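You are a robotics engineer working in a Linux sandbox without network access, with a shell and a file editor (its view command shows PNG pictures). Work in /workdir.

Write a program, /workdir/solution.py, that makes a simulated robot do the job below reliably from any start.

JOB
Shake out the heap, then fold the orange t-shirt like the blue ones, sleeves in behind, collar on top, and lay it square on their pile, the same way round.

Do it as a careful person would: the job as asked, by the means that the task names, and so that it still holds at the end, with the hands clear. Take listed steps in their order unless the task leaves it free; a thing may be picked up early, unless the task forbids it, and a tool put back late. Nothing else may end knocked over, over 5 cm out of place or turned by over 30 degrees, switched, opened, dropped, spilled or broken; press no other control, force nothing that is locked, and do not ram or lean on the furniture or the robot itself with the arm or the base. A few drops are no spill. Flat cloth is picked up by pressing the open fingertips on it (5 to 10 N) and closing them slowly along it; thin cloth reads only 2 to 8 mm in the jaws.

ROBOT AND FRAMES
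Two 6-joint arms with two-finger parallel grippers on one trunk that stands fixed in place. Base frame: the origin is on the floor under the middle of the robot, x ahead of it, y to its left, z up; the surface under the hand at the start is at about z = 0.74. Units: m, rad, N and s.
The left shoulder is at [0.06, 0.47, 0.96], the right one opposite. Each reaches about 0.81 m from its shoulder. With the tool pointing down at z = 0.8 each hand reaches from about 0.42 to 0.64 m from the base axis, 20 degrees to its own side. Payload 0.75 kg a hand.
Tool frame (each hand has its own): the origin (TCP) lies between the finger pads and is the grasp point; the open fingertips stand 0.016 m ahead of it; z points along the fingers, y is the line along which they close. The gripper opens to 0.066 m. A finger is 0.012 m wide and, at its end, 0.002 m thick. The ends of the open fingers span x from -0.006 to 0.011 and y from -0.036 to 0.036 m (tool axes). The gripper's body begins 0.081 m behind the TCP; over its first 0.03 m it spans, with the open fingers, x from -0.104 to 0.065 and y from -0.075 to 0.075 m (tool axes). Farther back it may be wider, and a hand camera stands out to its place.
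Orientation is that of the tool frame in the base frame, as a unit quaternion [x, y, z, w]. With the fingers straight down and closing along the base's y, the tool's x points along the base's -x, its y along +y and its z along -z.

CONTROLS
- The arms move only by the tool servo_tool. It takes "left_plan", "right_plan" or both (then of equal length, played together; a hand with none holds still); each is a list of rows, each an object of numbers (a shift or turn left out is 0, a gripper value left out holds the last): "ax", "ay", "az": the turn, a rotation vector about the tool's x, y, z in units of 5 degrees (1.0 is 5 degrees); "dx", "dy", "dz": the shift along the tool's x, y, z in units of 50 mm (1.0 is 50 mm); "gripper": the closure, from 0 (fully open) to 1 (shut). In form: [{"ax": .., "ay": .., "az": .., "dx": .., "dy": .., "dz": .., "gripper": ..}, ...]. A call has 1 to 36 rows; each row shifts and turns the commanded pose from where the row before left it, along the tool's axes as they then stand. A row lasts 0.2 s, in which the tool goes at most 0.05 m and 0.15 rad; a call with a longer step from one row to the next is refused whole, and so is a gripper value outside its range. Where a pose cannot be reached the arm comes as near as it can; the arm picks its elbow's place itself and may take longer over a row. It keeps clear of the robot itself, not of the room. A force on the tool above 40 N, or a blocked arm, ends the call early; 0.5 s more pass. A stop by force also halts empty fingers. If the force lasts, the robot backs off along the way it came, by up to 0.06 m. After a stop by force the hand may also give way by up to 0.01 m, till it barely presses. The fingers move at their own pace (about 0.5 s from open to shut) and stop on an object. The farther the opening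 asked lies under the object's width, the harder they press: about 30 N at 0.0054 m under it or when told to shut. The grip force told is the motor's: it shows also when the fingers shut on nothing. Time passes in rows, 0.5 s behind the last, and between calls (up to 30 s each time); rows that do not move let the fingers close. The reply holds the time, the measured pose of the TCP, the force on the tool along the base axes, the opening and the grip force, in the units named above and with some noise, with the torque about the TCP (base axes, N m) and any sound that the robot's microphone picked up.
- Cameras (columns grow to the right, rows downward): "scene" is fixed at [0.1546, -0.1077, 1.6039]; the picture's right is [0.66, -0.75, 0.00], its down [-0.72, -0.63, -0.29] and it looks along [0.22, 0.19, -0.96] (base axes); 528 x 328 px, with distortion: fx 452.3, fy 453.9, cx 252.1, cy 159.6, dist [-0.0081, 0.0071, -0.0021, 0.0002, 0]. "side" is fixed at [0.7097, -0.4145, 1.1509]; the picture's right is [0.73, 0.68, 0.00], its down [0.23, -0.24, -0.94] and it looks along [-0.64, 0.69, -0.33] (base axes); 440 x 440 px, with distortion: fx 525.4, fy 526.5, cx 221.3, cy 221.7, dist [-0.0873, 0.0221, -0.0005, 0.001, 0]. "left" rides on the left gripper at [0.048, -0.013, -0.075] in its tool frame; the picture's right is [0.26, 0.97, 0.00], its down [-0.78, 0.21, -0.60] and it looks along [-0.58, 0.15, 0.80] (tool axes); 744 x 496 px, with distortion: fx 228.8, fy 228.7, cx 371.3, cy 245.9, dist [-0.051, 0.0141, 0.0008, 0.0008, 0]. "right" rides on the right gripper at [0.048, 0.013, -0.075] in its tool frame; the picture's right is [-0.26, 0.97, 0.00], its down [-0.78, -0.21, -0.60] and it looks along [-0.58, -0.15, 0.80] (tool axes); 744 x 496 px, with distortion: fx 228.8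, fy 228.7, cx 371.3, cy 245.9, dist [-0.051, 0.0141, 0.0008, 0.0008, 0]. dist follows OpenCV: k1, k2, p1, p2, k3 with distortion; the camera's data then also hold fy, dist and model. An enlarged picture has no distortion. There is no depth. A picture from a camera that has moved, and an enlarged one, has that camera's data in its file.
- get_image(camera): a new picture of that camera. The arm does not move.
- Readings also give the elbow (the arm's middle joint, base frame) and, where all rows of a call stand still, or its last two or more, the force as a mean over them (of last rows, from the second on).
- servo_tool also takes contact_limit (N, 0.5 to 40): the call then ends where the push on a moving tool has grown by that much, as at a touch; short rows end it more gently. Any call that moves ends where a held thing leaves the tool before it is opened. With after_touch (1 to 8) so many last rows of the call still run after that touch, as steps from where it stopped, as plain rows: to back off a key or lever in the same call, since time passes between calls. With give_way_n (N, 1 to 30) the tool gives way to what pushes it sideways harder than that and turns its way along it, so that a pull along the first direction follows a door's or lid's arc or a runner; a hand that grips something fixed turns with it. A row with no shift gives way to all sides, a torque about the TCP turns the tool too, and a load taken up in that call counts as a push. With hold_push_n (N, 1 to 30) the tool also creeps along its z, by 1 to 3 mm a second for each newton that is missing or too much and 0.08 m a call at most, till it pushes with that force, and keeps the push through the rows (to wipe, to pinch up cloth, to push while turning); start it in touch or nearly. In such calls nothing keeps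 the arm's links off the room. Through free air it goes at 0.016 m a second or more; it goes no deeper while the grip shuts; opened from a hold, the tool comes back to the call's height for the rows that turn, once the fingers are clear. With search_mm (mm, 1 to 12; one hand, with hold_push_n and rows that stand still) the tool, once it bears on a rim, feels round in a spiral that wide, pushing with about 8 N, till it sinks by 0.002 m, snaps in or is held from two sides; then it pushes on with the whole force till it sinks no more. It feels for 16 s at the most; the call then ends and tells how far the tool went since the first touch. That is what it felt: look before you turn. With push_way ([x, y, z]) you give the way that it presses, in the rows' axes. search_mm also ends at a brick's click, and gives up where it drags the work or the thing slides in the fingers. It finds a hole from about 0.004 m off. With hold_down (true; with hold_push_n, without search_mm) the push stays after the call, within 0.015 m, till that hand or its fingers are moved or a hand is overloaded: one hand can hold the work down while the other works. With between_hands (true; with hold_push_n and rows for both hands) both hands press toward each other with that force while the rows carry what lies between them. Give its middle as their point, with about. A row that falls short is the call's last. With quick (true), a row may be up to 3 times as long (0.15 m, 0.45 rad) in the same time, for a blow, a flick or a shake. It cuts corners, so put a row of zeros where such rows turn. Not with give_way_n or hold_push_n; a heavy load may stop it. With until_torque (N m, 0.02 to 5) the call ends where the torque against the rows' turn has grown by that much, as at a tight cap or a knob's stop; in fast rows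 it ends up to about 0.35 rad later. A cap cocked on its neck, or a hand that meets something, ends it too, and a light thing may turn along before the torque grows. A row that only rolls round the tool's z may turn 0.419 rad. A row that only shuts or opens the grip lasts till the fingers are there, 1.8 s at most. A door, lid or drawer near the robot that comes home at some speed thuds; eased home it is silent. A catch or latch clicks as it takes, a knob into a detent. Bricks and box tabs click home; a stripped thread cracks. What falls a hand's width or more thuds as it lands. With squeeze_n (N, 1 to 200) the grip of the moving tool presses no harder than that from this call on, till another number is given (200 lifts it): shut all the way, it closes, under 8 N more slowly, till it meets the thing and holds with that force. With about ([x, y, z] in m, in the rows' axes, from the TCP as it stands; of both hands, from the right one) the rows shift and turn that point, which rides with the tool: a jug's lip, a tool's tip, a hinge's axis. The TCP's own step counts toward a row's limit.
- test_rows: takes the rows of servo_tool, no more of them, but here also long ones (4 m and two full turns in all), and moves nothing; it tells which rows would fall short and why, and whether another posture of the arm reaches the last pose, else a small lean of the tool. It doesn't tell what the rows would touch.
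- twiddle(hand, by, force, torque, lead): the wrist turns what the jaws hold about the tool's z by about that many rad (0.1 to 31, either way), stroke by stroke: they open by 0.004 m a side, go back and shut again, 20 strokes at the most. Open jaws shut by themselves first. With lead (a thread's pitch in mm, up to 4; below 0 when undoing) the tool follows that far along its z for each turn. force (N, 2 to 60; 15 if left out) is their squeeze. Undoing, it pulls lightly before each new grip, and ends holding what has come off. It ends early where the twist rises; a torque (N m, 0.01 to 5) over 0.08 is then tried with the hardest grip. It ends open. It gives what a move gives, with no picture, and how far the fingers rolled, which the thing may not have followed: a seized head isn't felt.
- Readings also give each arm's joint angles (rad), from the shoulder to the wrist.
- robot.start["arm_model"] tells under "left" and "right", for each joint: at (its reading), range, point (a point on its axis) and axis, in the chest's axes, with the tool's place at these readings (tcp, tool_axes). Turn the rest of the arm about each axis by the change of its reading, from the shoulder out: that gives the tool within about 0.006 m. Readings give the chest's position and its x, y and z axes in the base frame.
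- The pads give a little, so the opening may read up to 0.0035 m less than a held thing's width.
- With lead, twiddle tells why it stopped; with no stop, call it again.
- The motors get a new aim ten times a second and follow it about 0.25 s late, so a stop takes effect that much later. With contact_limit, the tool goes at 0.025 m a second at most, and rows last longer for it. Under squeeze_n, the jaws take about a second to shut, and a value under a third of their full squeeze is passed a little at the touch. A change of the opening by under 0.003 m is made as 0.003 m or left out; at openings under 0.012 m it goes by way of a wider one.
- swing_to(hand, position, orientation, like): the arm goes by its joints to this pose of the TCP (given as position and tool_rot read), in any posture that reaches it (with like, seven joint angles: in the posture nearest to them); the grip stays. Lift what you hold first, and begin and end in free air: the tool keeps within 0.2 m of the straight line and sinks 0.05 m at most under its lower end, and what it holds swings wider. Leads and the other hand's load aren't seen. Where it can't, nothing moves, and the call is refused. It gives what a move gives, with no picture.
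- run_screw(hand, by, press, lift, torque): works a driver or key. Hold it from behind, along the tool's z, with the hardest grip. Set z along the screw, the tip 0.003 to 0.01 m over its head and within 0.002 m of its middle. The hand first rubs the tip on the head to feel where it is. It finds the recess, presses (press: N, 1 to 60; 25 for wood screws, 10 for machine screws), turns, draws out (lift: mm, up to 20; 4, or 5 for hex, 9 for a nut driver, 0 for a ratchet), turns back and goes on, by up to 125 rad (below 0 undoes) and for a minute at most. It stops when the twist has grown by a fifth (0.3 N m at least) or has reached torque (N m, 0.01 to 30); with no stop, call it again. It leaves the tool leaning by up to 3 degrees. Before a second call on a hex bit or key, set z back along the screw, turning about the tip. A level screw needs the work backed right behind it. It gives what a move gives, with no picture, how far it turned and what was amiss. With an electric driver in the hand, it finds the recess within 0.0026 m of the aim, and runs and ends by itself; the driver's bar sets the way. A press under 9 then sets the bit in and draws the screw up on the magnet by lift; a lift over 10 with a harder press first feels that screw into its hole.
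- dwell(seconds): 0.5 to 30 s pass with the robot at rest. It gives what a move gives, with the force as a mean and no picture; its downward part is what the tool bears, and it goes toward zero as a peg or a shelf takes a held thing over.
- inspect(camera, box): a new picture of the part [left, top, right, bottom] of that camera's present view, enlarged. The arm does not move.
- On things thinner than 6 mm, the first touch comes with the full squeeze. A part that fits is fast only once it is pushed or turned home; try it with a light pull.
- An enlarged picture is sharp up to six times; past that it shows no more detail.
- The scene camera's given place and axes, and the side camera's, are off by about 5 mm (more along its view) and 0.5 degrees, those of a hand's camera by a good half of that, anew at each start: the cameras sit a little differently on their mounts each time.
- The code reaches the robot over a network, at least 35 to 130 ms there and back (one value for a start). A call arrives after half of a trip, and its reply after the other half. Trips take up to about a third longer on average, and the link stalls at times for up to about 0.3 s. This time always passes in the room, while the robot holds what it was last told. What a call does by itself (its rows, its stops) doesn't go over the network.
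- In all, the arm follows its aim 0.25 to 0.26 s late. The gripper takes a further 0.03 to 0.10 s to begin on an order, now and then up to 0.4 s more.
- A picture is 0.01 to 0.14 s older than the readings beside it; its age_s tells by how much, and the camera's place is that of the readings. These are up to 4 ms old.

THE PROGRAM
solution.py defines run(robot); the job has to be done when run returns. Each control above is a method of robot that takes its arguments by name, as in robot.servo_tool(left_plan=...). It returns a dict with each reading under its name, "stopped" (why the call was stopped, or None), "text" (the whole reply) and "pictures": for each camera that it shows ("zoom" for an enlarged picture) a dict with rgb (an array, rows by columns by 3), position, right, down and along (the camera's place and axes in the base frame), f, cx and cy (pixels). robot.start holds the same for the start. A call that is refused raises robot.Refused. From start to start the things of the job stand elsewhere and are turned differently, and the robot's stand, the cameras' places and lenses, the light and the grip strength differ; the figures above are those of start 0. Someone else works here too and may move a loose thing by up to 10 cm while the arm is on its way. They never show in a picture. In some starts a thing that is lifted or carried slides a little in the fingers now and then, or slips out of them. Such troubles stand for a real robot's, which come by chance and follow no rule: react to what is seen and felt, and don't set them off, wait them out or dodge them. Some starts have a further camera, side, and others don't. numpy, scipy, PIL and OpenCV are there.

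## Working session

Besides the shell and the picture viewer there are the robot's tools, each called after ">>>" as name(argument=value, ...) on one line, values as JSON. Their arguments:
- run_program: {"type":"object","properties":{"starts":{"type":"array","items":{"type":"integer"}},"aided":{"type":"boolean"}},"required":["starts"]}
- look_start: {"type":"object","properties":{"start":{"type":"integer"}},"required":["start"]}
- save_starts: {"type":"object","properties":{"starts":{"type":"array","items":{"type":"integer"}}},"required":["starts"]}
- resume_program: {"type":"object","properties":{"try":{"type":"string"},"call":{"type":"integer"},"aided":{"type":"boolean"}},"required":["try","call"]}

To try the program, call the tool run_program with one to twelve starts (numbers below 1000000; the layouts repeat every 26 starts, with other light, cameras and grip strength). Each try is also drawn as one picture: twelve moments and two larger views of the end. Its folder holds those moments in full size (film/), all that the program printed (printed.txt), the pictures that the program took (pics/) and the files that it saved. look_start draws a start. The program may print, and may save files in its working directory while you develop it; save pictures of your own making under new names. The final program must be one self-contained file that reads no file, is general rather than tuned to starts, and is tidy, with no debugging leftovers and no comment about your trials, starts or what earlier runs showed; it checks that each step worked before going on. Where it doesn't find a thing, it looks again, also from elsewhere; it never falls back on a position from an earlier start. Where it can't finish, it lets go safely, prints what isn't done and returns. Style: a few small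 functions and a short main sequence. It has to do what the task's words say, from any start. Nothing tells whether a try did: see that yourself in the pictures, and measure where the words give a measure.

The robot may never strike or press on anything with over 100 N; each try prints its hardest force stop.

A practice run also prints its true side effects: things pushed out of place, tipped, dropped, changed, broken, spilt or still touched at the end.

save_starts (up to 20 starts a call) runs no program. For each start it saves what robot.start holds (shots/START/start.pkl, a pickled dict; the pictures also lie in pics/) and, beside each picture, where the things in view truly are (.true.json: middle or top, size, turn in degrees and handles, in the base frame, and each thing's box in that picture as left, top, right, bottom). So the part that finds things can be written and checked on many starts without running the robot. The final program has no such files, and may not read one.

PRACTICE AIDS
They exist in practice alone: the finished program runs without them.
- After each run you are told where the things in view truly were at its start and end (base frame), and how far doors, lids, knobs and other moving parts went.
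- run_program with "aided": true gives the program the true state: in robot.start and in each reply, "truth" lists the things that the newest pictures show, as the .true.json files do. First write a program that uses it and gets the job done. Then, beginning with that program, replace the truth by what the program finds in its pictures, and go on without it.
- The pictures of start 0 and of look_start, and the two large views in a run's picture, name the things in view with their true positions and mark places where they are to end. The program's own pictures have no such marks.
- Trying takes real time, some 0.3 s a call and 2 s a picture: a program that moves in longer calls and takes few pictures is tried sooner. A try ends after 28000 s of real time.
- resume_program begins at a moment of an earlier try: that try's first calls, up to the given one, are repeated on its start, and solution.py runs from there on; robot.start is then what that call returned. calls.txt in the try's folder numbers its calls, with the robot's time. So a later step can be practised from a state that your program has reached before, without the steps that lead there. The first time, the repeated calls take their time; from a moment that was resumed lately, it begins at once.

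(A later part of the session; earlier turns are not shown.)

View /workdir/t1.png

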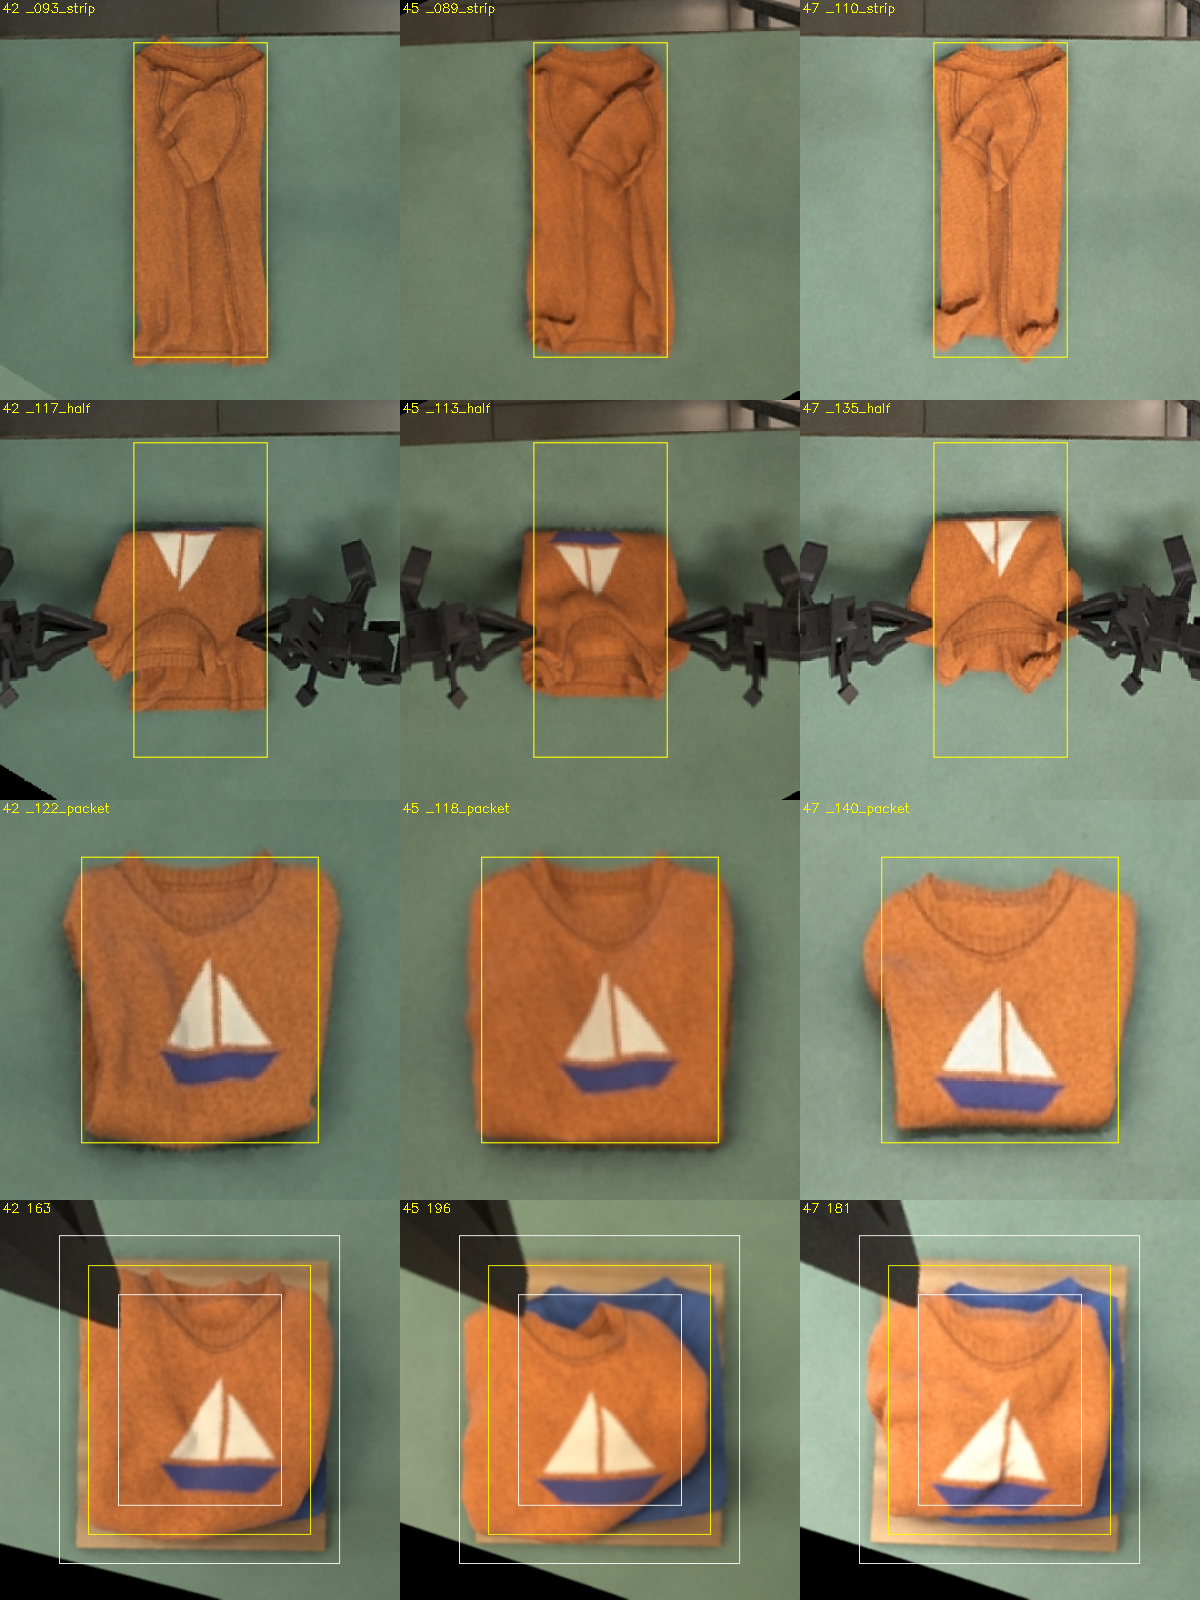

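```bash
cd /workdir; ls; wc -l src/* dev/*; cat src/a_motion.py
```

```text
__pycache__
brief
charts
dev
e
m_scene.png
mk
old
pics
runs
shots
show
snaps
solution.py
src
start0
t.png
t1.png
z
zoom
   233 src/a_motion.py
   282 src/b_sight.py
   231 src/c_hands.py
   105 src/d_open.py
   125 src/e_fold.py
    84 src/f_stack.py
    15 dev/c1.py
    10 dev/draw.py
    41 dev/e1.py
     8 dev/e10.py
    10 dev/e11.py
    20 dev/e12.py
    12 dev/e13.py
    20 dev/e14.py
    22 dev/e15.py
     7 dev/e16.py
    24 dev/e2.py
    49 dev/e3.py
     7 dev/e4.py
     7 dev/e5.py
    14 dev/e6.py
     9 dev/e7.py
    10 dev/e8.py
    14 dev/e9.py
    89 dev/hooks.py
    89 dev/lib0.py
    43 dev/lib1.py
    70 dev/lib2.py
    29 dev/lib3.py
    16 dev/lib4.py
    43 dev/lib5.py
    14 dev/lib6.py
    18 dev/m1.py
    16 dev/m2.py
    13 dev/m3.py
    28 dev/m4.py
    21 dev/m5.py
    13 dev/m6.py
    44 dev/n0.py
    53 dev/n1.py
     8 dev/n10.py
    40 dev/n2.py
    34 dev/n3.py
    55 dev/n4.py
    58 dev/n5.py
    14 dev/n6.py
     8 dev/n7.py
    22 dev/n8.py
    10 dev/n9.py
     8 dev/off.py
    13 dev/p1.py
     3 dev/p2.py
     3 dev/p3.py
     8 dev/p4.py
    44 dev/pile_off.py
    35 dev/q1.py
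    18 dev/rect.py
    19 dev/see.py
     9 dev/sheet.py
    11 dev/tables.py
    29 dev/topv.py
  2407 total
"""Shake out a heaped t-shirt, fold it like the ones on the pile and lay it on them."""
import copy
from collections import namedtuple

import cv2
import numpy as np
from scipy.ndimage import map_coordinates
from scipy.optimize import least_squares
from scipy.spatial.transform import Rotation

HANDS = ("left", "right")
SIDE = {"left": 1, "right": -1}
OTHER = {"left": "right", "right": "left"}
X, Y, Z = np.eye(3)
TABLE = 0.74                 # height of the table top
BEAM = 0.175                 # front of the beam that carries the arms
UPPER_ARM, FOREARM, HAND = 0.306, 0.300, 0.200
TIPS = 0.016                 # fingertips ahead of the tool point
HALF_JAW = 0.034             # half of the full opening
EMPTY = 0.0007               # shut jaws that read less hold nothing


class Trouble(Exception):
    """A step did not work, but may if it is tried again."""


class Untidy(Trouble):
    """The shirt does not lie as a step needs it."""


def expect(fact, complaint, *_):
    if not fact:
        raise Untidy(complaint)


# ---------------------------------------------------------------- geometry

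def unit(v):
    return np.asarray(v, float) / np.linalg.norm(v)


def at(xy, height=0.0):
    """The point at this height over the table."""
    return np.array([xy[0], xy[1], TABLE + height])


def flat(v):
    return np.array([v[0], v[1], 0.0])


def heading(v):
    return np.arctan2(v[1], v[0])


def toward(angle):
    return np.array([np.cos(angle), np.sin(angle)])


def leftward(v):
    return np.array([-v[1], v[0]])


def leaning(way, angle):
    """The turn that swings downward fingers by this angle toward a level direction."""
    return Rotation.from_rotvec(angle * np.cross(unit(flat(way)), Z))


def yawing(angle):
    return Rotation.from_euler("z", angle)


def down(yaw):
    """Fingers straight down, closing along the heading yaw + 90 degrees."""
    return yawing(yaw) * Rotation.from_quat([0, 1, 0, 0])


def shoulder(hand):
    return np.array([0.06, 0.47 * SIDE[hand], 0.96])


def arm_angles(hand, place, turn):
    """Room left to the arm's limits (m), the forearm's frame and the three wrist angles."""
    wrist = place - HAND * turn.apply(Z) - shoulder(hand)
    span = np.linalg.norm(wrist)
    slope = np.arctan2(np.hypot(*wrist[:2]), wrist[2])
    bend = [np.arccos(np.clip((a * a + span * span - b * b) / (2 * a * span), -1, 1))
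            for a, b in ((UPPER_ARM, FOREARM), (FOREARM, UPPER_ARM))]
    forearm = Rotation.from_euler("ZY", [heading(wrist), slope + bend[1]])
    m = (forearm.inv() * turn).as_matrix()
    roll, pitch, twist = np.arctan2(m[1, 2], m[0, 2]), np.arccos(m[2, 2]), np.arctan2(m[2, 1], -m[2, 0])
    room = min(0.6 - span, 0.2 * (1.419 - slope + bend[0]), 0.2 * (2.199 - pitch), 0.2 * (3.0 - abs(twist)))
    return room, forearm, (roll, pitch, twist)


def room(hand, place, turn):
    return arm_angles(hand, place, turn)[0]


def within_reach(hand, place, turn):
    """This orientation, with the fingers swung away from the shoulder as far as the reach asks."""
    line = unit(place - shoulder(hand))
    longest = leaning(line, -0.26).apply(line)
    swing = Rotation.align_vectors([longest], [turn.apply(Z)])[0].as_rotvec()
    for share in np.linspace(0, 1, 51):
        swung = Rotation.from_rotvec(share * swing) * turn
        if room(hand, place, swung) > 0.006:
            return swung
    raise Trouble(f"the {hand} hand cannot reach {np.round(place, 2)}")


def pinching(hand, xy, across, most_turn=80, least_lean=0):
    """Orientation with both fingertips level at xy, closing as nearly along `across` as the arm can.

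    Returns it with its awkwardness (rad), or (None, inf).
    """
    outward = heading(at(xy) - shoulder(hand))
    yaw = (heading(across) - outward) % np.pi - np.pi / 2 + outward
    choices = sorted((abs(lean) + 1.3 * abs(more), lean, more)
                     for lean in range(least_lean, 55, 3) for more in range(-most_turn, most_turn + 1, 10))
    for cost, lean, more in choices:
        way = yaw + np.radians(more)
        turn = leaning(toward(way), np.radians(lean)) * down(way)
        if all(room(hand, at(xy) - back * turn.apply(Z), turn) > 0.010 for back in (0.008, 0.07)):
            return turn, np.radians(cost)
    return None, np.inf


def pressing(hand, points, angles):
    """Orientations with level fingertips along a way, which turn by these angles and lean as little as they can."""
    outward = heading(at(points[-1]) - shoulder(hand))
    for lean in np.radians(range(24, 48, 3)):
        for more in np.radians([30, 15, 45, 0, 60, -15, -30]):
            turns = [leaning(toward(yaw), lean) * down(yaw) for yaw in outward - SIDE[hand] * more + angles - angles[-1]]
            if all(room(hand, tips_at(point, 0, turn).place, turn) > 0.008 for point, turn in zip(points, turns)):
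                return turns
    raise Trouble(f"the {hand} hand cannot slide the shirt there")


# ---------------------------------------------------------------- moving

Aim = namedtuple("Aim", "place turn grip", defaults=(None, None, None))


def tips_at(xy, height, turn):
    """The pose that has the fingertips at this height over a point."""
    return Aim(at(xy, height) - TIPS * turn.apply(Z), turn)


def between(first, last, share):
    """The pose at this share of the way between two poses."""
    swing = (first.turn.inv() * last.turn).as_rotvec()
    return Aim(first.place + share * (last.place - first.place),
               first.turn * Rotation.from_rotvec(share * swing), last.grip)


def halfway(hand, first, last):
    """The pose midway between two, on the way round that the wrist's twist allows."""
    middle = between(first, last, 0.5)
    before, twist, after = (arm_angles(hand, pose.place, pose.turn)[2][2] for pose in (first, middle, last))
    wound = abs(after - before) > 2 and abs(twist - (before + after) / 2) > 2
    return middle._replace(turn=middle.turn * yawing(np.pi)) if wound else middle


class Arms:
    """Both arms: keeps track of the commanded poses and turns ways into rows."""

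    def __init__(self, robot):
        self.robot = robot
        self.readings = robot.start
        self.aim = {hand: self.pose(hand) for hand in HANDS}

    def pose(self, hand):
        return Aim(np.array(self.readings[hand + "_position"]), Rotation.from_quat(self.readings[hand + "_tool_rot"]))

    def tips(self, hand):
        """Where the fingertips are."""
        pose = self.pose(hand)
        return pose.place + TIPS * pose.turn.apply(Z)

    def holds(self, hand):
        return EMPTY < self.readings[hand + "_opening"] < 0.02

    def gap(self):
        return np.linalg.norm(self.pose("left").place - self.pose("right").place)

    def move(self, *legs, step=0.045, quick=False):
        """Go through legs, each a dict of hand: Aim; what an Aim leaves out stays."""
        swing = 0.42 if quick else 0.14
        hands = [hand for hand in HANDS if any(hand in leg for leg in legs)]
        wanted = {hand: self.aim[hand] for hand in hands}
        poses = [wanted]
        for leg in legs:
            goal = {}
            for hand in hands:
                place, turn, grip = leg.get(hand, Aim())
                goal[hand] = Aim(wanted[hand].place if place is None else np.array(place, float),
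                                 wanted[hand].turn if turn is None else turn, grip)
            far = any((wanted[hand].turn.inv() * goal[hand].turn).magnitude() > 1 for hand in hands)
            stages = [wanted, *[{hand: halfway(hand, wanted[hand], goal[hand]) for hand in hands}] * far, goal]
            for pose in sum((self.split(*ends, step, swing) for ends in zip(stages, stages[1:])), []):
                pose = {hand: aim._replace(turn=within_reach(hand, aim.place, aim.turn)) for hand, aim in pose.items()}
                poses += self.split(poses[-1], pose, step * 1.05, swing * 1.05)
            wanted = goal
        for first in range(0, len(poses) - 1, 36):
            self.play(poses[first:first + 37], quick)

    @staticmethod
    def split(first, last, step, swing):
        need = max(max(np.linalg.norm(last[hand].place - first[hand].place) / step,
                       (first[hand].turn.inv() * last[hand].turn).magnitude() / swing) for hand in first)
        count = max(1, int(np.ceil(need - 1e-6)))
        return [{hand: between(first[hand], last[hand], (i + 1) / count) for hand in first} for i in range(count)]

    def play(self, poses, quick):
        plans = {hand + "_plan": [] for hand in poses[0]}
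        for before, after in zip(poses, poses[1:]):
            for hand, aim in after.items():
                back = before[hand].turn.inv()
                values = [*back.apply(aim.place - before[hand].place) / 0.05,
                          *(back * aim.turn).as_rotvec(degrees=True) / 5]
                row = dict(zip(("dx", "dy", "dz", "ax", "ay", "az"), map(float, values)))
                if aim.grip is not None:
                    row["gripper"] = float(aim.grip)
                plans[hand + "_plan"].append(row)
        try:
            self.readings = self.robot.servo_tool(**plans, quick=quick)
        except self.robot.Refused as refusal:
            raise Trouble(f"a move was refused: {refusal}") from None
        why = self.readings["stopped"] or next((key for key in self.readings if "out of reach" in key), None)
        for hand, aim in poses[-1].items():
            self.aim[hand] = self.pose(hand) if why else aim._replace(grip=None)
        if why:
            raise Trouble(why)
```

```bash
cd /workdir; cat src/b_sight.py
```

```text
# ---------------------------------------------------------------- seeing

UNKNOWN, GREEN, WOOD, ORANGE, BLUE, WHITE = range(6)
HUES = np.array([[0.03, 0.04], [-0.16, 0.14], [0.23, 0.34], [0.46, 0.50], [-0.25, -0.36]], "f4")  # ln R/G, ln G/B
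CELL = 0.0025
CORNER = np.array([0.10, -0.90])
GRID = CORNER + CELL * np.stack(np.mgrid[:380, :640], -1)

# Half of the flat shirt's outline (across from its middle, along from its hem), from the hem to the neck.
HALF_OUTLINE = np.array([[0, 0], [0.152, 0], [0.158, 0.245], [0.192, 0.238], [0.245, 0.322],
                         [0.14, 0.380], [0.053, 0.425], [0.03, 0.413], [0, 0.410]])
PARTS = ("hem", "side", "underarm", "cuff", "sleeve", "shoulder", "neck", "neck")
LENGTH = 0.425


def morph(mask, how, size):
    kernel = cv2.getStructuringElement(cv2.MORPH_ELLIPSE, (size, size))
    return cv2.morphologyEx(mask.astype("u1"), how, kernel) > 0


def biggest(mask):
    """The largest blob of a mask, with its holes filled."""
    blob = np.zeros(mask.shape, "u1")
    contours = cv2.findContours(mask.astype("u1"), cv2.RETR_EXTERNAL, cv2.CHAIN_APPROX_NONE)[0]
    if contours:
        cv2.drawContours(blob, [max(contours, key=cv2.contourArea)], 0, 1, -1)
    return blob > 0


def rim(inside, outside, reach=5):
    """The border cells of one mask that lie next to another."""
    return inside & ~morph(inside, cv2.MORPH_ERODE, 3) & morph(outside, cv2.MORPH_DILATE, reach)


def sample(field, xy):
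    """A field over the table's grid, read at points."""
    cells = ((np.asarray(xy) - CORNER) / CELL).reshape(-1, 2).T
    return map_coordinates(field.astype("f4"), cells, order=1, mode="nearest").reshape(np.shape(xy)[:-1])


def colours(rgb):
    """A label for each pixel, from its hue after balancing on the table's green."""
    smooth = cv2.GaussianBlur(rgb.astype("f4"), (0, 0), 0.8) + 4
    hue, light = np.log(smooth[..., :2] / smooth[..., 1:]), smooth.max(-1)
    green = (hue[..., 0] - 0.8 * hue[..., 1] < -0.15) & (hue[..., 1] > -0.05) & (light > 60)
    if green.mean() > 0.02:
        hue += HUES[GREEN] - np.median(hue[green], axis=0)
    labels = ((hue[..., None, :] - HUES) ** 2).sum(-1).argmin(-1).astype("u1")
    blend = morph(labels == ORANGE, cv2.MORPH_DILATE, 5) & ~morph(labels == WOOD, cv2.MORPH_OPEN, 5)
    labels[blend & (hue[..., 0] > 0.2)] = ORANGE
    labels[light < 45] = UNKNOWN
    if green.any():
        labels[(labels == UNKNOWN) & (light > 0.9 * np.median(light[green]))] = WHITE
    return labels


class View:
    """One picture, labelled, with the geometry of its camera."""

    def __init__(self, picture):
        self.labels = colours(picture["rgb"])
        self.place = np.array(picture["position"])
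        self.axes = np.array([picture["right"], picture["down"], picture["along"]])
        self.lens = np.array([[picture["f"], 0, picture["cx"]],
                              [0, picture.get("fy", picture["f"]), picture["cy"]], [0, 0, 1]])
        self.distortion = np.array(picture.get("dist", [0] * 5), float)

    def rays(self, mask, most=400):
        """Directions of up to so many of a mask's pixels."""
        pixels = np.argwhere(mask)[:, ::-1].astype(float)
        if not len(pixels):
            return np.zeros((0, 3))
        pixels = pixels[::1 + len(pixels) // most, None]
        seen = cv2.undistortPoints(pixels, self.lens, self.distortion)[:, 0]
        rays = np.c_[seen, np.ones(len(seen))] @ self.axes
        return rays[rays[:, 2] < -0.3 * np.linalg.norm(rays, axis=1)]

    def land(self, rays, height):
        """Where rays meet the level at this height over the table."""
        return (self.place + rays * ((TABLE + height - self.place[2]) / rays[:, 2:]))[:, :2]

    def read(self, xy, height):
        """The labels seen at points of the level at this height."""
        seen = (np.concatenate([xy, np.full(xy.shape[:-1] + (1,), TABLE + height)], -1) - self.place) @ self.axes.T
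        slant = seen[..., :2] / np.maximum(seen[..., 2:], 1e-3)
        square = np.minimum((slant ** 2).sum(-1, keepdims=True), 9)
        k1, k2 = self.distortion[:2]
        pixels = (slant * (1 + k1 * square + k2 * square ** 2) * self.lens.diagonal()[:2] + self.lens[:2, 2])
        pixels = np.clip(pixels, -9, 9999).astype("f4")
        return cv2.remap(self.labels, pixels[..., 0], pixels[..., 1], cv2.INTER_NEAREST)

    def turned(self, turn):
        """The same picture from a camera turned by this rotation vector."""
        view = copy.copy(self)
        view.axes = Rotation.from_rotvec(turn).apply(self.axes)
        return view


class Chart:
    """The table from above, pieced together from views; earlier views count first."""

    def __init__(self, views, height=0.004):
        self.labels = np.zeros(GRID.shape[:2], "u1")
        for view in views:
            fresh = view.read(GRID, height)
            vacant = morph(np.isin(self.labels, (UNKNOWN, WHITE)), cv2.MORPH_OPEN, 7) & (fresh != UNKNOWN)
            self.labels[vacant] = fresh[vacant]
        self.table = self.labels == GREEN
        self.cloth = biggest(morph(morph(self.labels == ORANGE, cv2.MORPH_OPEN, 3), cv2.MORPH_CLOSE, 3)) & ~self.table
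        self.outline = GRID[rim(self.cloth, self.table, 7)]
        outside = cv2.distanceTransform((~self.cloth).astype("u1"), cv2.DIST_L2, 5)
        inside = cv2.distanceTransform(self.cloth.astype("u1"), cv2.DIST_L2, 5)
        self.distance = CELL * np.where(self.cloth, 0.5 - inside, outside - 0.5)

    def area(self):
        return self.cloth.sum() * CELL ** 2

    def blind_side(self):
        """0 if the cloth's outline is seen all round, else 1 or -1 as more of it is missed on the left or right."""
        blind = GRID[rim(self.cloth, morph(np.isin(self.labels, (UNKNOWN, WHITE)) & ~self.cloth, cv2.MORPH_OPEN, 9))]
        return 0 if len(blind) < 5 else 1 if blind[:, 1].mean() > 0 else -1

    def near_edge(self):
        """Where the table begins in front of the robot."""
        ahead = morph(self.table | self.cloth, cv2.MORPH_OPEN, 9) & (np.abs(GRID[..., 1]) < 0.25)
        return np.median(GRID[ahead.argmax(0), 0, 0][ahead.any(0)])

    def shows_print(self):
        inner = self.distance < -0.01
        return (inner & np.isin(self.labels, (BLUE, WHITE))).sum() * CELL ** 2 > 6e-4

    def tip(self, way, near=None):
        """The point of the cloth's outline that lies farthest in this direction, of all or of those near a point."""
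        outline = self.outline if near is None else self.outline[np.linalg.norm(self.outline - near, axis=1) < 0.06]
        if len(outline) < 10:
            raise Trouble("the shirt is not where it should be")
        score = outline @ unit(way)
        best = outline[score > score.max() - 0.004]
        return best[np.argmin(np.linalg.norm(best - best.mean(0), axis=1))]

    def edge(self, point, way, span=0.08):
        """Where the cloth ends on the line from a point in this direction."""
        line = point + np.arange(-span, span, 0.001)[:, None] * way
        covered = np.nonzero(sample(self.distance, line) < 0)[0]
        if not len(covered):
            raise Trouble("the shirt is not where it should be")
        return line[covered[-1]]


def register(view, chart, guess):
    """The turn of a hand camera that lays the cloth's outline in its view onto a chart's."""
    rays = view.rays(rim(biggest(view.labels == ORANGE), view.labels == GREEN, 7))
    blind = morph(np.isin(chart.labels, (UNKNOWN, WHITE)) & ~chart.cloth, cv2.MORPH_OPEN, 7)
    blind = morph(blind, cv2.MORPH_DILATE, 9)
    turn = guess
    for scale in (0.015, 0.005, 0.003):
        shared = rays[sample(blind, view.land(Rotation.from_rotvec(turn).apply(rays), 0.004)) < 0.1] if len(rays) else rays
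        if len(shared) < 40:
            break

        def misfit(trial):
            spots = view.land(Rotation.from_rotvec(trial).apply(shared), 0.004)
            return np.r_[(sample(chart.distance, spots) + 0.001) / scale, (trial - guess) / 0.03]
        turn = least_squares(misfit, turn, loss="cauchy", x_scale=0.01, jac=slopes(misfit)).x
    return turn


def slopes(function, step=1e-3):
    """A Jacobian by differences that are wide enough for gridded fields."""
    return lambda x: np.stack([(function(x + d) - function(x - d)) / (2 * step) for d in step * np.eye(len(x))], 1)


def pattern():
    """Points along the flat shirt's outline, their outward normals and their parts' names."""
    points, normals, names = [], [], []
    for first, last, name in zip(HALF_OUTLINE, HALF_OUTLINE[1:], PARTS):
        count = int(np.linalg.norm(last - first) / 0.006)
        for mirror in ([1, 1], [-1, 1]):
            points += [(first + (last - first) * (i + 0.5) / count) * mirror for i in range(count)]
            normals += [-leftward(unit(last - first)) * mirror] * count
            names += [name] * count
    return np.array(points), np.array(normals), np.array(names)


class Frame:
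    """A place and a direction on the table; local points are (to the right, along)."""

    def __init__(self, origin, angle):
        self.origin, self.angle = np.array(origin), angle
        self.along = toward(angle)
        self.across = -leftward(self.along)

    def way(self, local):
        return np.asarray(local) @ np.array([self.across, self.along])

    def point(self, local):
        return self.origin + self.way(local)

    def local(self, xy):
        return (xy - self.origin) @ np.array([self.across, self.along]).T


class Box(Frame):
    """The smallest rectangle round some points, with its length running nearly along a given direction."""

    def __init__(self, points, angle):
        if len(points) < 20:
            raise Trouble("nothing is seen to measure")
        middle, _, turn = cv2.minAreaRect(points.astype("f4"))
        super().__init__(middle, angle + (np.radians(turn) - angle + np.pi / 4) % (np.pi / 2) - np.pi / 4)
        self.width, self.length = np.ptp(self.local(points), axis=0) + CELL
        self.fill = len(points) * CELL ** 2 / (self.width * self.length)


class Shirt(Frame):
    """Where the flat shirt's pattern lies on the table."""
    POINTS, NORMALS, NAMES = pattern()

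    @classmethod
    def parts(cls, *names, side=0):
        """A mask of the pattern's points: these parts on both sides, or on the right (1) or left (-1) one."""
        return np.isin(cls.NAMES, names) & (cls.POINTS[:, 0] * side >= 0)

    def match(self, chart, chosen, slack=0.012):
        """The share of the chosen outline along which the cloth really ends."""
        points, out = self.point(self.POINTS[chosen]), slack * self.way(self.NORMALS[chosen])
        return np.mean((sample(chart.distance, points - out) < 0) & (sample(chart.distance, points + out) > 0))

    def refined(self, chart, chosen):
        def misfit(trial):
            return sample(chart.distance, Shirt(trial[:2], trial[2]).point(self.POINTS[chosen])) / 0.003
        found = least_squares(misfit, [*self.origin, self.angle], loss="cauchy", x_scale=0.01, jac=slopes(misfit)).x
        return Shirt(found[:2], found[2])

    @classmethod
    def find(cls, chart, chosen, angles=range(0, 360, 4)):
        """The place where the chosen outline fits the cloth's best."""
        middle = cls.POINTS[chosen].mean(0)
        sign = cv2.resize(np.clip(-chart.distance / 0.01, -1, 1).astype("f4"), None, fx=0.5, fy=0.5)
        best = (-np.inf, None)
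        for angle in np.radians(angles):
            trial, kernel = cls([0, 0], angle), np.zeros((141, 141), "f4")
            for depth in (-0.01, 0.01):
                cells = np.round(trial.way(cls.POINTS[chosen] + depth * cls.NORMALS[chosen] - middle) / (2 * CELL))
                np.add.at(kernel, tuple(cells.astype(int).T + 70), -np.sign(depth))
            score = cv2.filter2D(sign, -1, kernel, borderType=cv2.BORDER_REPLICATE)
            row, column = np.unravel_index(score.argmax(), score.shape)
            if score.max() > best[0]:
                best = (score.max(), cls(GRID[2 * row, 2 * column] - trial.way(middle), angle))
        return best[1].refined(chart, chosen)


def board_rays(view):
    """Rays to the outline of the board under the pile."""
    blue = biggest(view.labels == BLUE)
    blob = biggest(morph(np.isin(view.labels, (WOOD, BLUE, ORANGE)), cv2.MORPH_CLOSE, 5) & morph(blue, cv2.MORPH_DILATE, 81))
    bare = morph(view.labels == WOOD, cv2.MORPH_DILATE, 3) & ~morph(view.labels == BLUE, cv2.MORPH_DILATE, 5)
    return view.rays(rim(blob, view.labels == GREEN) & bare)


def true_views(hand, views, poses):
    """Views of the pile's board, corrected for the errors of the wrist's joints so that they show one rectangle."""
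    rays = [board_rays(view) for view in views]
    if min(map(len, rays)) < 60:
        raise Trouble("the pile's board is not in sight")
    axes = []
    for pose in poses:
        forearm, tool = arm_angles(hand, pose.place, pose.turn)[1].apply(Z), pose.turn.apply(Z)
        axes.append(np.array([forearm, tool, unit(np.cross(forearm, tool))]))

    def misfit(trial):
        spots = np.vstack([view.land(Rotation.from_rotvec(trial[5:] @ joints).apply(seen), 0.006)
                           for view, seen, joints in zip(views, rays, axes)])
        outside = (np.abs(Frame(trial[:2], trial[2]).local(spots)) - trial[3:5]).max(1)
        return np.r_[outside / 0.002, trial[5:] / [0.02, 0.02, 0.003]]
    board = Box(views[0].land(rays[0], 0.006), 0)
    found = [*board.origin, board.angle, board.width / 2, board.length / 2, 0, 0, 0]
    for loss, scale in (("soft_l1", 3), ("cauchy", 1)):
        found = least_squares(misfit, found, loss=loss, f_scale=scale, x_scale=0.01).x
    return [view.turned(found[5:] @ joints) for view, joints in zip(views, axes)], Frame(found[:2], found[2])
```

```bash
cd /workdir; cat src/c_hands.py
```

```text
# ---------------------------------------------------------------- working

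Grasp = namedtuple("Grasp", "spot out turn")     # a point of the cloth's edge, the way out there, the hand's turn


def look_out(hand):
    """The pose from which a hand's camera overlooks the table without hiding it from the scene camera."""
    turn = leaning(-SIDE[hand] * Y, 0.38) * down(-SIDE[hand] * np.pi / 2)
    return Aim(np.array([0.44, 0.36 * SIDE[hand], 1.15]), turn, 0.0)


def grasp_at(hand, spot, out, most_turn=80, least_lean=0):
    turn, _ = pinching(hand, spot, out, most_turn, least_lean)
    if turn is None:
        raise Trouble(f"the {hand} hand cannot get at {np.round(spot, 2)}")
    return Grasp(np.array(spot), unit(out), turn)


def scooping(inward, tilt=56):
    """Fingers pointing this level way and down, one above the other, with the camera on the robot's side."""
    return leaning(inward, np.radians(tilt)) * down((heading(inward) % np.pi) - np.pi / 2)


def lower_tip(turn, closure):
    """From the tool point to the end of the lower finger."""
    jaws = turn.apply(Y)
    return TIPS * turn.apply(Z) - np.sign(jaws[2]) * (HALF_JAW * (1 - closure) + 0.001) * jaws


class Worker:
    """The robot's skills: looking at the table, taking cloth and letting it go."""

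    def __init__(self, robot):
        self.robot = robot
        self.arms = Arms(robot)
        self.move = self.arms.move
        self.camera_turn = {hand: np.zeros(3) for hand in HANDS}
        self.near_edge = None

    def view(self, camera):
        return View(self.robot.get_image(camera=camera)["pictures"][camera])

    def retire(self, hands=HANDS):
        """Take these hands up and aside."""
        away = [hand for hand in hands if np.linalg.norm(self.arms.aim[hand].place - look_out(hand).place) > 0.005]
        if away:
            lift = {hand: Aim(at(self.arms.aim[hand].place, max(0.16, self.arms.aim[hand].place[2] - TABLE))) for hand in away}
            self.move(lift, {hand: look_out(hand) for hand in away}, step=0.09, quick=True)

    def rise(self, hands, height):
        self.move({hand: Aim(self.arms.aim[hand].place + height * Z) for hand in hands})

    def glance(self):
        return Chart([self.view("scene")])

    def survey(self, hands=HANDS):
        """A chart of the table; the hands' cameras add what the scene camera misses of the cloth."""
        self.retire(hands)
        views = [self.view("scene")]
        chart = Chart(views)
        for hand in sorted(hands, key=lambda hand: -SIDE[hand] * chart.blind_side()):
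            if chart.blind_side() or chart.area() < 0.005:
                view = self.view(hand)
                self.camera_turn[hand] = register(view, chart, self.camera_turn[hand])
                views.append(view.turned(self.camera_turn[hand]))
                chart = Chart(views)
        return chart

    def edge_shift(self, hand, grasp):
        """How much farther out than expected the hand's own camera sees the cloth's edge."""
        shifts = np.arange(-0.04, 0.04, 0.001)
        lines = grasp.spot + shifts[:, None] * grasp.out + np.linspace(-0.006, 0.006, 5)[:, None, None] * leftward(grasp.out)
        covered = (self.view(hand).read(lines, 0.004) == ORANGE).mean(0) > 0.5
        if covered.sum() < 8 or covered[-5:].any():
            raise Trouble("the cloth's edge is not where it was seen")
        return shifts[np.nonzero(covered)[0][-1]]

    def pinch(self, grasps, inset=0.009, grip=0.4):
        """Press the open fingertips on the cloth's edge and close them along it."""
        place, way = {}, {}
        for hand, grasp in grasps.items():
            way[hand] = grasp.turn.apply(Z)
            corner = 0.008 * abs(grasp.turn.apply(X)[2])
            place[hand] = at(grasp.spot - inset * grasp.out, corner) - TIPS * way[hand]
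        self.move({hand: Aim(place[hand] - 0.07 * way[hand] + 0.06 * Z, grasps[hand].turn, grip) for hand in grasps},
                  step=0.09, quick=True)
        self.move({hand: Aim(place[hand] - 0.045 * way[hand]) for hand in grasps}, step=0.03)
        for hand, grasp in grasps.items():
            lag = self.arms.aim[hand].place - self.arms.pose(hand).place
            place[hand] += flat(lag) + flat(self.edge_shift(hand, grasp) * grasp.out) + min(0, lag[2] + 0.005) * Z
        self.move({hand: Aim(place[hand] - 0.04 * way[hand]) for hand in grasps},
                  {hand: Aim(place[hand] - 0.009 * Z) for hand in grasps}, step=0.02)
        self.shut({hand: [(place[hand] - (0.009 - 0.001 * i) * Z, closure)
                          for i, closure in enumerate(np.linspace(grip, 1, 6))][1:] for hand in grasps})

    def lag(self, hand):
        """From the commanded place to the measured one."""
        return self.arms.pose(hand).place - self.arms.aim[hand].place

    def touch(self, lags):
        """Lower these hands in small steps till the table keeps them higher than they lagged in free air."""
        for _ in range(6):
            free = [hand for hand in lags if self.lag(hand)[2] < lags[hand][2] + 0.0035]
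            if free:
                self.move({hand: Aim(self.arms.aim[hand].place - 0.004 * Z) for hand in free})

    def skim(self, ways, distance):
        """Advance along the table in short steps; a hand whose fingertip sticks rises a little first."""
        left = dict.fromkeys(ways, distance)
        for _ in range(14):
            steps = {}
            for hand, way in ways.items():
                if self.lag(hand) @ way < -0.015:
                    steps[hand] = 0.003 * Z
                elif left[hand] > 0:
                    steps[hand] = min(left[hand], 0.015) * way
                    left[hand] -= 0.015
            if not steps:
                return
            self.move({hand: Aim(self.arms.aim[hand].place + step) for hand, step in steps.items()})
        raise Trouble("the fingers do not get under the cloth")

    def scoop(self, grasps, depth=0.035, margin=0.035):
        """Slide the lower fingertip along the table under the cloth's edge and close on it, rising."""
        place = {hand: at(grasp.spot + margin * grasp.out) - lower_tip(grasp.turn, 0) for hand, grasp in grasps.items()}
        self.move({hand: Aim(place[hand] + 0.11 * Z, grasps[hand].turn, 0.0) for hand in grasps}, step=0.09, quick=True)
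        self.move({hand: Aim(place[hand] + 0.035 * Z) for hand in grasps}, step=0.03)
        lags = {hand: self.lag(hand) for hand in grasps}
        shifts = {hand: self.edge_shift(hand, grasp) for hand, grasp in grasps.items()}
        for hand, grasp in grasps.items():
            place[hand] += flat(shifts[hand] * grasp.out) - lags[hand]
        self.move({hand: Aim(place[hand] + 0.03 * Z) for hand in grasps},
                  {hand: Aim(place[hand] - 0.003 * Z) for hand in grasps}, step=0.015)
        self.touch(lags)
        for hand in grasps:
            place[hand][2] = self.arms.pose(hand).place[2] - lags[hand][2]
        self.move({hand: Aim(place[hand] + 0.002 * Z) for hand in grasps})
        self.skim({hand: -flat(grasp.out) for hand, grasp in grasps.items()}, margin + depth)
        for hand in grasps: self.view(hand)
        self.shut({hand: [(self.arms.aim[hand].place + lower_tip(grasp.turn, 0) - lower_tip(grasp.turn, closure) + 0.012 * closure * Z,
                           closure) for closure in np.linspace(0, 1, 7)[1:]] for hand, grasp in grasps.items()})
        return shifts

    def slip_out(self, ways):
        """Open scooping jaws, with the lower finger kept still, and draw them out along these level ways."""
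        held = {hand: self.arms.aim[hand] for hand in ways}
        opened = [{hand: Aim(aim.place + lower_tip(aim.turn, 1) - lower_tip(aim.turn, closure), None, closure)
                   for hand, aim in held.items()} for closure in (0.8, 0.6, 0.6)]
        self.move(*opened, {hand: Aim(aim.place + 0.055 * flat(ways[hand])) for hand, aim in opened[-1].items()}, step=0.02)
        self.rise(ways, 0.08)

    def shut(self, courses):
        """Close the jaws, each hand through its list of (place, closure), and check that they hold cloth."""
        try:
            self.move(*[{hand: Aim(place, None, closure) for hand, (place, closure) in zip(courses, stage)}
                        for stage in zip(*courses.values())])
        except Trouble:
            self.move({hand: Aim(grip=1.0) for hand in courses})
        self.check(courses)

    def check(self, hands):
        for hand in hands:
            if not self.arms.holds(hand):
                raise Trouble(f"the {hand} hand holds no cloth")

    def let_go(self, hands, grip=0.5):
        """Open the jaws and draw the fingers back."""
        self.move({hand: Aim(grip=grip) for hand in hands})
        self.move({hand: Aim(self.arms.aim[hand].place + 0.05 * Z - 0.04 * self.arms.aim[hand].turn.apply(Z))
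                   for hand in hands}, step=0.03)

    def brush_off(self, ways):
        """Open the jaws and leave along these level ways, which lays the held edge flat."""
        self.move({hand: Aim(grip=0.6) for hand in ways})
        places = {hand: self.arms.aim[hand].place for hand in ways}
        self.move(*[{hand: Aim(places[hand] + ahead * flat(ways[hand]) + height * Z) for hand in ways}
                    for ahead, height in ((0.005, 0.012), (0.03, 0.022), (0.04, 0.08))], step=0.025)

    def release(self):
        """Lower what the hands hold to the table and let go of it."""
        held = [hand for hand in HANDS if self.arms.holds(hand)]
        if any(self.arms.tips(hand)[2] > TABLE + 0.15 or self.arms.tips(hand)[0] < self.near_edge + 0.04 for hand in held):
            self.move(*[{hand: Aim(at([self.near_edge + ahead, 0.12 * SIDE[hand]], height), down(-0.6 * SIDE[hand])) for hand in held}
                        for ahead, height in ((0.1, 0.35), (0.25, 0.5), (0.17, 0.1))])
        low = [hand for hand in HANDS if self.arms.tips(hand)[2] < TABLE + 0.25]
        if low:
            self.let_go(low, 0.0)
        self.retire()

    def slide(self, start, goal, spots):
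        """Press each hand's open fingertips on its spot of the cloth and slide the cloth from one frame to another."""
        shares = np.linspace(0, 1, 10)
        angles = start.angle + shares * (goal.angle - start.angle)
        frames = [Frame(start.origin + share * (goal.origin - start.origin), angle) for share, angle in zip(shares, angles)]
        lags = self.sweep({hand: [frame.point(spot) for frame in frames] for hand, spot in spots.items()}, angles)
        self.move({hand: Aim(self.arms.aim[hand].place - flat(self.lag(hand) - lags[hand])) for hand in spots})
        self.lift_off(spots)

    def sweep(self, points, angles):
        """Press open fingertips on the cloth and move them through these points; gives their lags at the first."""
        turns = {hand: pressing(hand, points[hand], angles) for hand in points}

        def leg(i, height):
            return {hand: tips_at(points[hand][i], height, turns[hand][i])._replace(grip=0.0) for hand in points}
        self.move(leg(0, 0.12), step=0.09, quick=True)
        self.move(leg(0, 0.04), leg(0, -0.004), step=0.025)
        lags = {hand: self.lag(hand) for hand in points}
        self.move(*[leg(i, -0.004) for i in range(1, len(angles))], step=0.025)
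        return lags

    def lift_off(self, hands):
        self.move({hand: Aim(self.arms.pose(hand).place + 0.07 * Z) for hand in hands})

    def stretch(self, widest, step=0.026):
        """Draw the hands apart till the cloth between them is taut; gives their distance then."""
        places = {hand: self.arms.aim[hand].place for hand in HANDS}
        middle, line = sum(places.values()) / 2, places["left"] - places["right"]
        for width in np.arange(np.linalg.norm(line) + step, widest, step):
            self.move({hand: Aim(middle + SIDE[hand] * width / 2 * unit(line)) for hand in HANDS})
            if width - self.arms.gap() > 0.02:
                break
        self.check(HANDS)
        return self.arms.gap()

    def shake(self, hands, depth=0.11):
        top = {hand: Aim(self.arms.aim[hand].place) for hand in hands}
        low = {hand: Aim(top[hand].place - depth * Z) for hand in hands}
        self.move(*[low, low, top, top] * 2, step=0.14, quick=True)
        self.check(hands)
```

```bash
cd /workdir; cat src/d_open.py
```

```text
# ---------------------------------------------------------------- opening the shirt

FLANK = Shirt.parts("neck", "shoulder") | Shirt.parts("sleeve", "cuff", "side", side=1)
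SPREAD = Shirt.parts("neck", "hem") | Shirt.parts("shoulder", "sleeve", "cuff", "side", side=1)


def take_tip(worker, hand, *ways):
    """Pinch the cloth's farthest tip in the first of these directions that the hand reaches, or on its own side."""
    for attempt in range(3):
        worker.retire([hand])
        chart = worker.glance()
        tips = [(chart.tip(way), way) for way in (*ways, np.array([0.0, SIDE[hand]]))]
        spot, way = next((tip for tip in tips if pinching(hand, *tip)[1] < 0.8), tips[-1])
        grasp = grasp_at(hand, spot, way)
        try:
            return worker.pinch({hand: grasp}, inset=0.014)
        except Trouble:
            worker.let_go([hand])
    raise Trouble(f"the {hand} hand gets no hold of the shirt")


def hang_out(worker, hand):
    """Lift the cloth clear, shake it and lower it sideways, so that its far corner trails on the table."""
    def place(y, height):
        return at([worker.near_edge + 0.13, y * SIDE[hand]], height)
    outward = place(0, 0) - shoulder(hand)
    worker.rise([hand], 0.1)
    worker.move({hand: Aim(place(0.03, 0.62), leaning(outward, 1.2) * down(heading(outward)))})
    worker.shake([hand])
    worker.move({hand: Aim(place(-0.07, 0.52))}, {hand: Aim(place(0.13, 0.30))},
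                {hand: Aim(place(0.27, 0.24), leaning(outward, 0.8) * down(heading(outward) / 2))}, step=0.035)
    worker.check([hand])


def shake_out(worker, shirt):
    """Let the cloth hang from each hand in turn till they hold far corners, stretch it and lay it down.

    The right hand keeps its corner.
    """
    def both(x, height):
        middle = worker.near_edge - 0.15
        return {hand: Aim(at([x, middle + SIDE[hand] * width / 2], height), down(-0.6 * SIDE[hand])) for hand in HANDS}
    take_tip(worker, "left", shirt.along)
    hang_out(worker, "left")
    take_tip(worker, "right")
    worker.let_go(["left"])
    worker.retire(["left"])
    hang_out(worker, "right")
    take_tip(worker, "left")
    worker.rise(["left"], 0.1)
    width = min(0.40, worker.arms.gap())
    worker.move(both(0.50, 0.44))
    width = worker.stretch(0.58) - 0.01
    worker.move(both(0.64, 0.38), both(0.57, 0.26), both(worker.near_edge + 0.06, 0.04))
    worker.let_go(["left"], 0.3)
    return Frame([0.4, 0], np.radians(30))


def take_flank(worker):
    """Get the far sleeve into the left hand and the hem's corner of the same side into the right."""
    chart = worker.survey([hand for hand in HANDS if not worker.arms.holds(hand)])
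    shirt = Shirt.find(chart, FLANK, range(10, 152, 4))
    expect(shirt.match(chart, FLANK) > 0.55, "the shirt has not fallen open", chart, shirt, shirt.match(chart, FLANK))
    up, off, corner = shirt.way(unit([1, 2])), shirt.way(unit([1, -1])), shirt.point(HALF_OUTLINE[1])
    grasps = {"left": grasp_at("left", chart.edge(shirt.point([0.20, 0.347]), up, 0.04), up, 50)}
    if worker.arms.holds("right"):
        expect(np.linalg.norm(worker.arms.tips("right")[:2] - corner) < 0.11, "the right hand has not got the hem's corner", worker.arms.tips("right")[:2] - corner)
    else:
        grasps["right"] = grasp_at("right", chart.tip(off, corner), off)
    worker.pinch(grasps, inset=0.011)
    worker.rise(HANDS, 0.08)


def spread(worker):
    """Shake the shirt by its flank and lay it across the table toward the robot; the hands keep their hold."""
    bed = Frame([max(0.49, worker.near_edge + 0.215), -0.225], np.radians(100))

    def both(across, height, hanging=1.0):
        lead = {"left": 0.048, "right": 0.0}
        return {hand: Aim(at(bed.point([across - lead[hand] * (1 - hanging), 0.175 + SIDE[hand] * width / 2]),
                             height + lead[hand] * hanging), down(bed.angle - np.pi / 2 - 0.3 * SIDE[hand])) for hand in HANDS}
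    width = 0.28
    worker.move(both(0.0, 0.45))
    width = worker.stretch(0.42) - 0.02
    worker.move(both(0.0, 0.45))
    worker.shake(HANDS, 0.05)
    worker.move(both(0.26, 0.42), both(0.25, 0.36), both(0.14, 0.22), both(0.0, 0.10, 0.5), both(-0.08, 0.045, 0),
                both(-0.14, 0.025, 0), step=0.04)
    worker.check(HANDS)


def lay_flat(worker, _):
    """Spread the shirt on its face with its collar to the left, and fold its near side in."""
    take_flank(worker)
    spread(worker)
    chart = worker.glance()
    shirt = Shirt.find(chart, SPREAD, range(96, 110, 4))
    say('spread',shirt.origin.round(3),round(np.degrees(shirt.angle)),round(shirt.match(chart,SPREAD),2),chart.shows_print()); note(chart,shirt)
    snap('spread',shirt); say('  tips',[worker.arms.tips(h).round(3) for h in HANDS],[shirt.local(worker.arms.tips(h)[:2]).round(3) for h in HANDS],shirt.match(chart, SPREAD, 0.025))
    if chart.shows_print() or shirt.match(chart, SPREAD, 0.025) < 0.55:
        raise Trouble("the shirt does not lie flat on its face")
    fold_near_side(worker, shirt)
    return shirt
```

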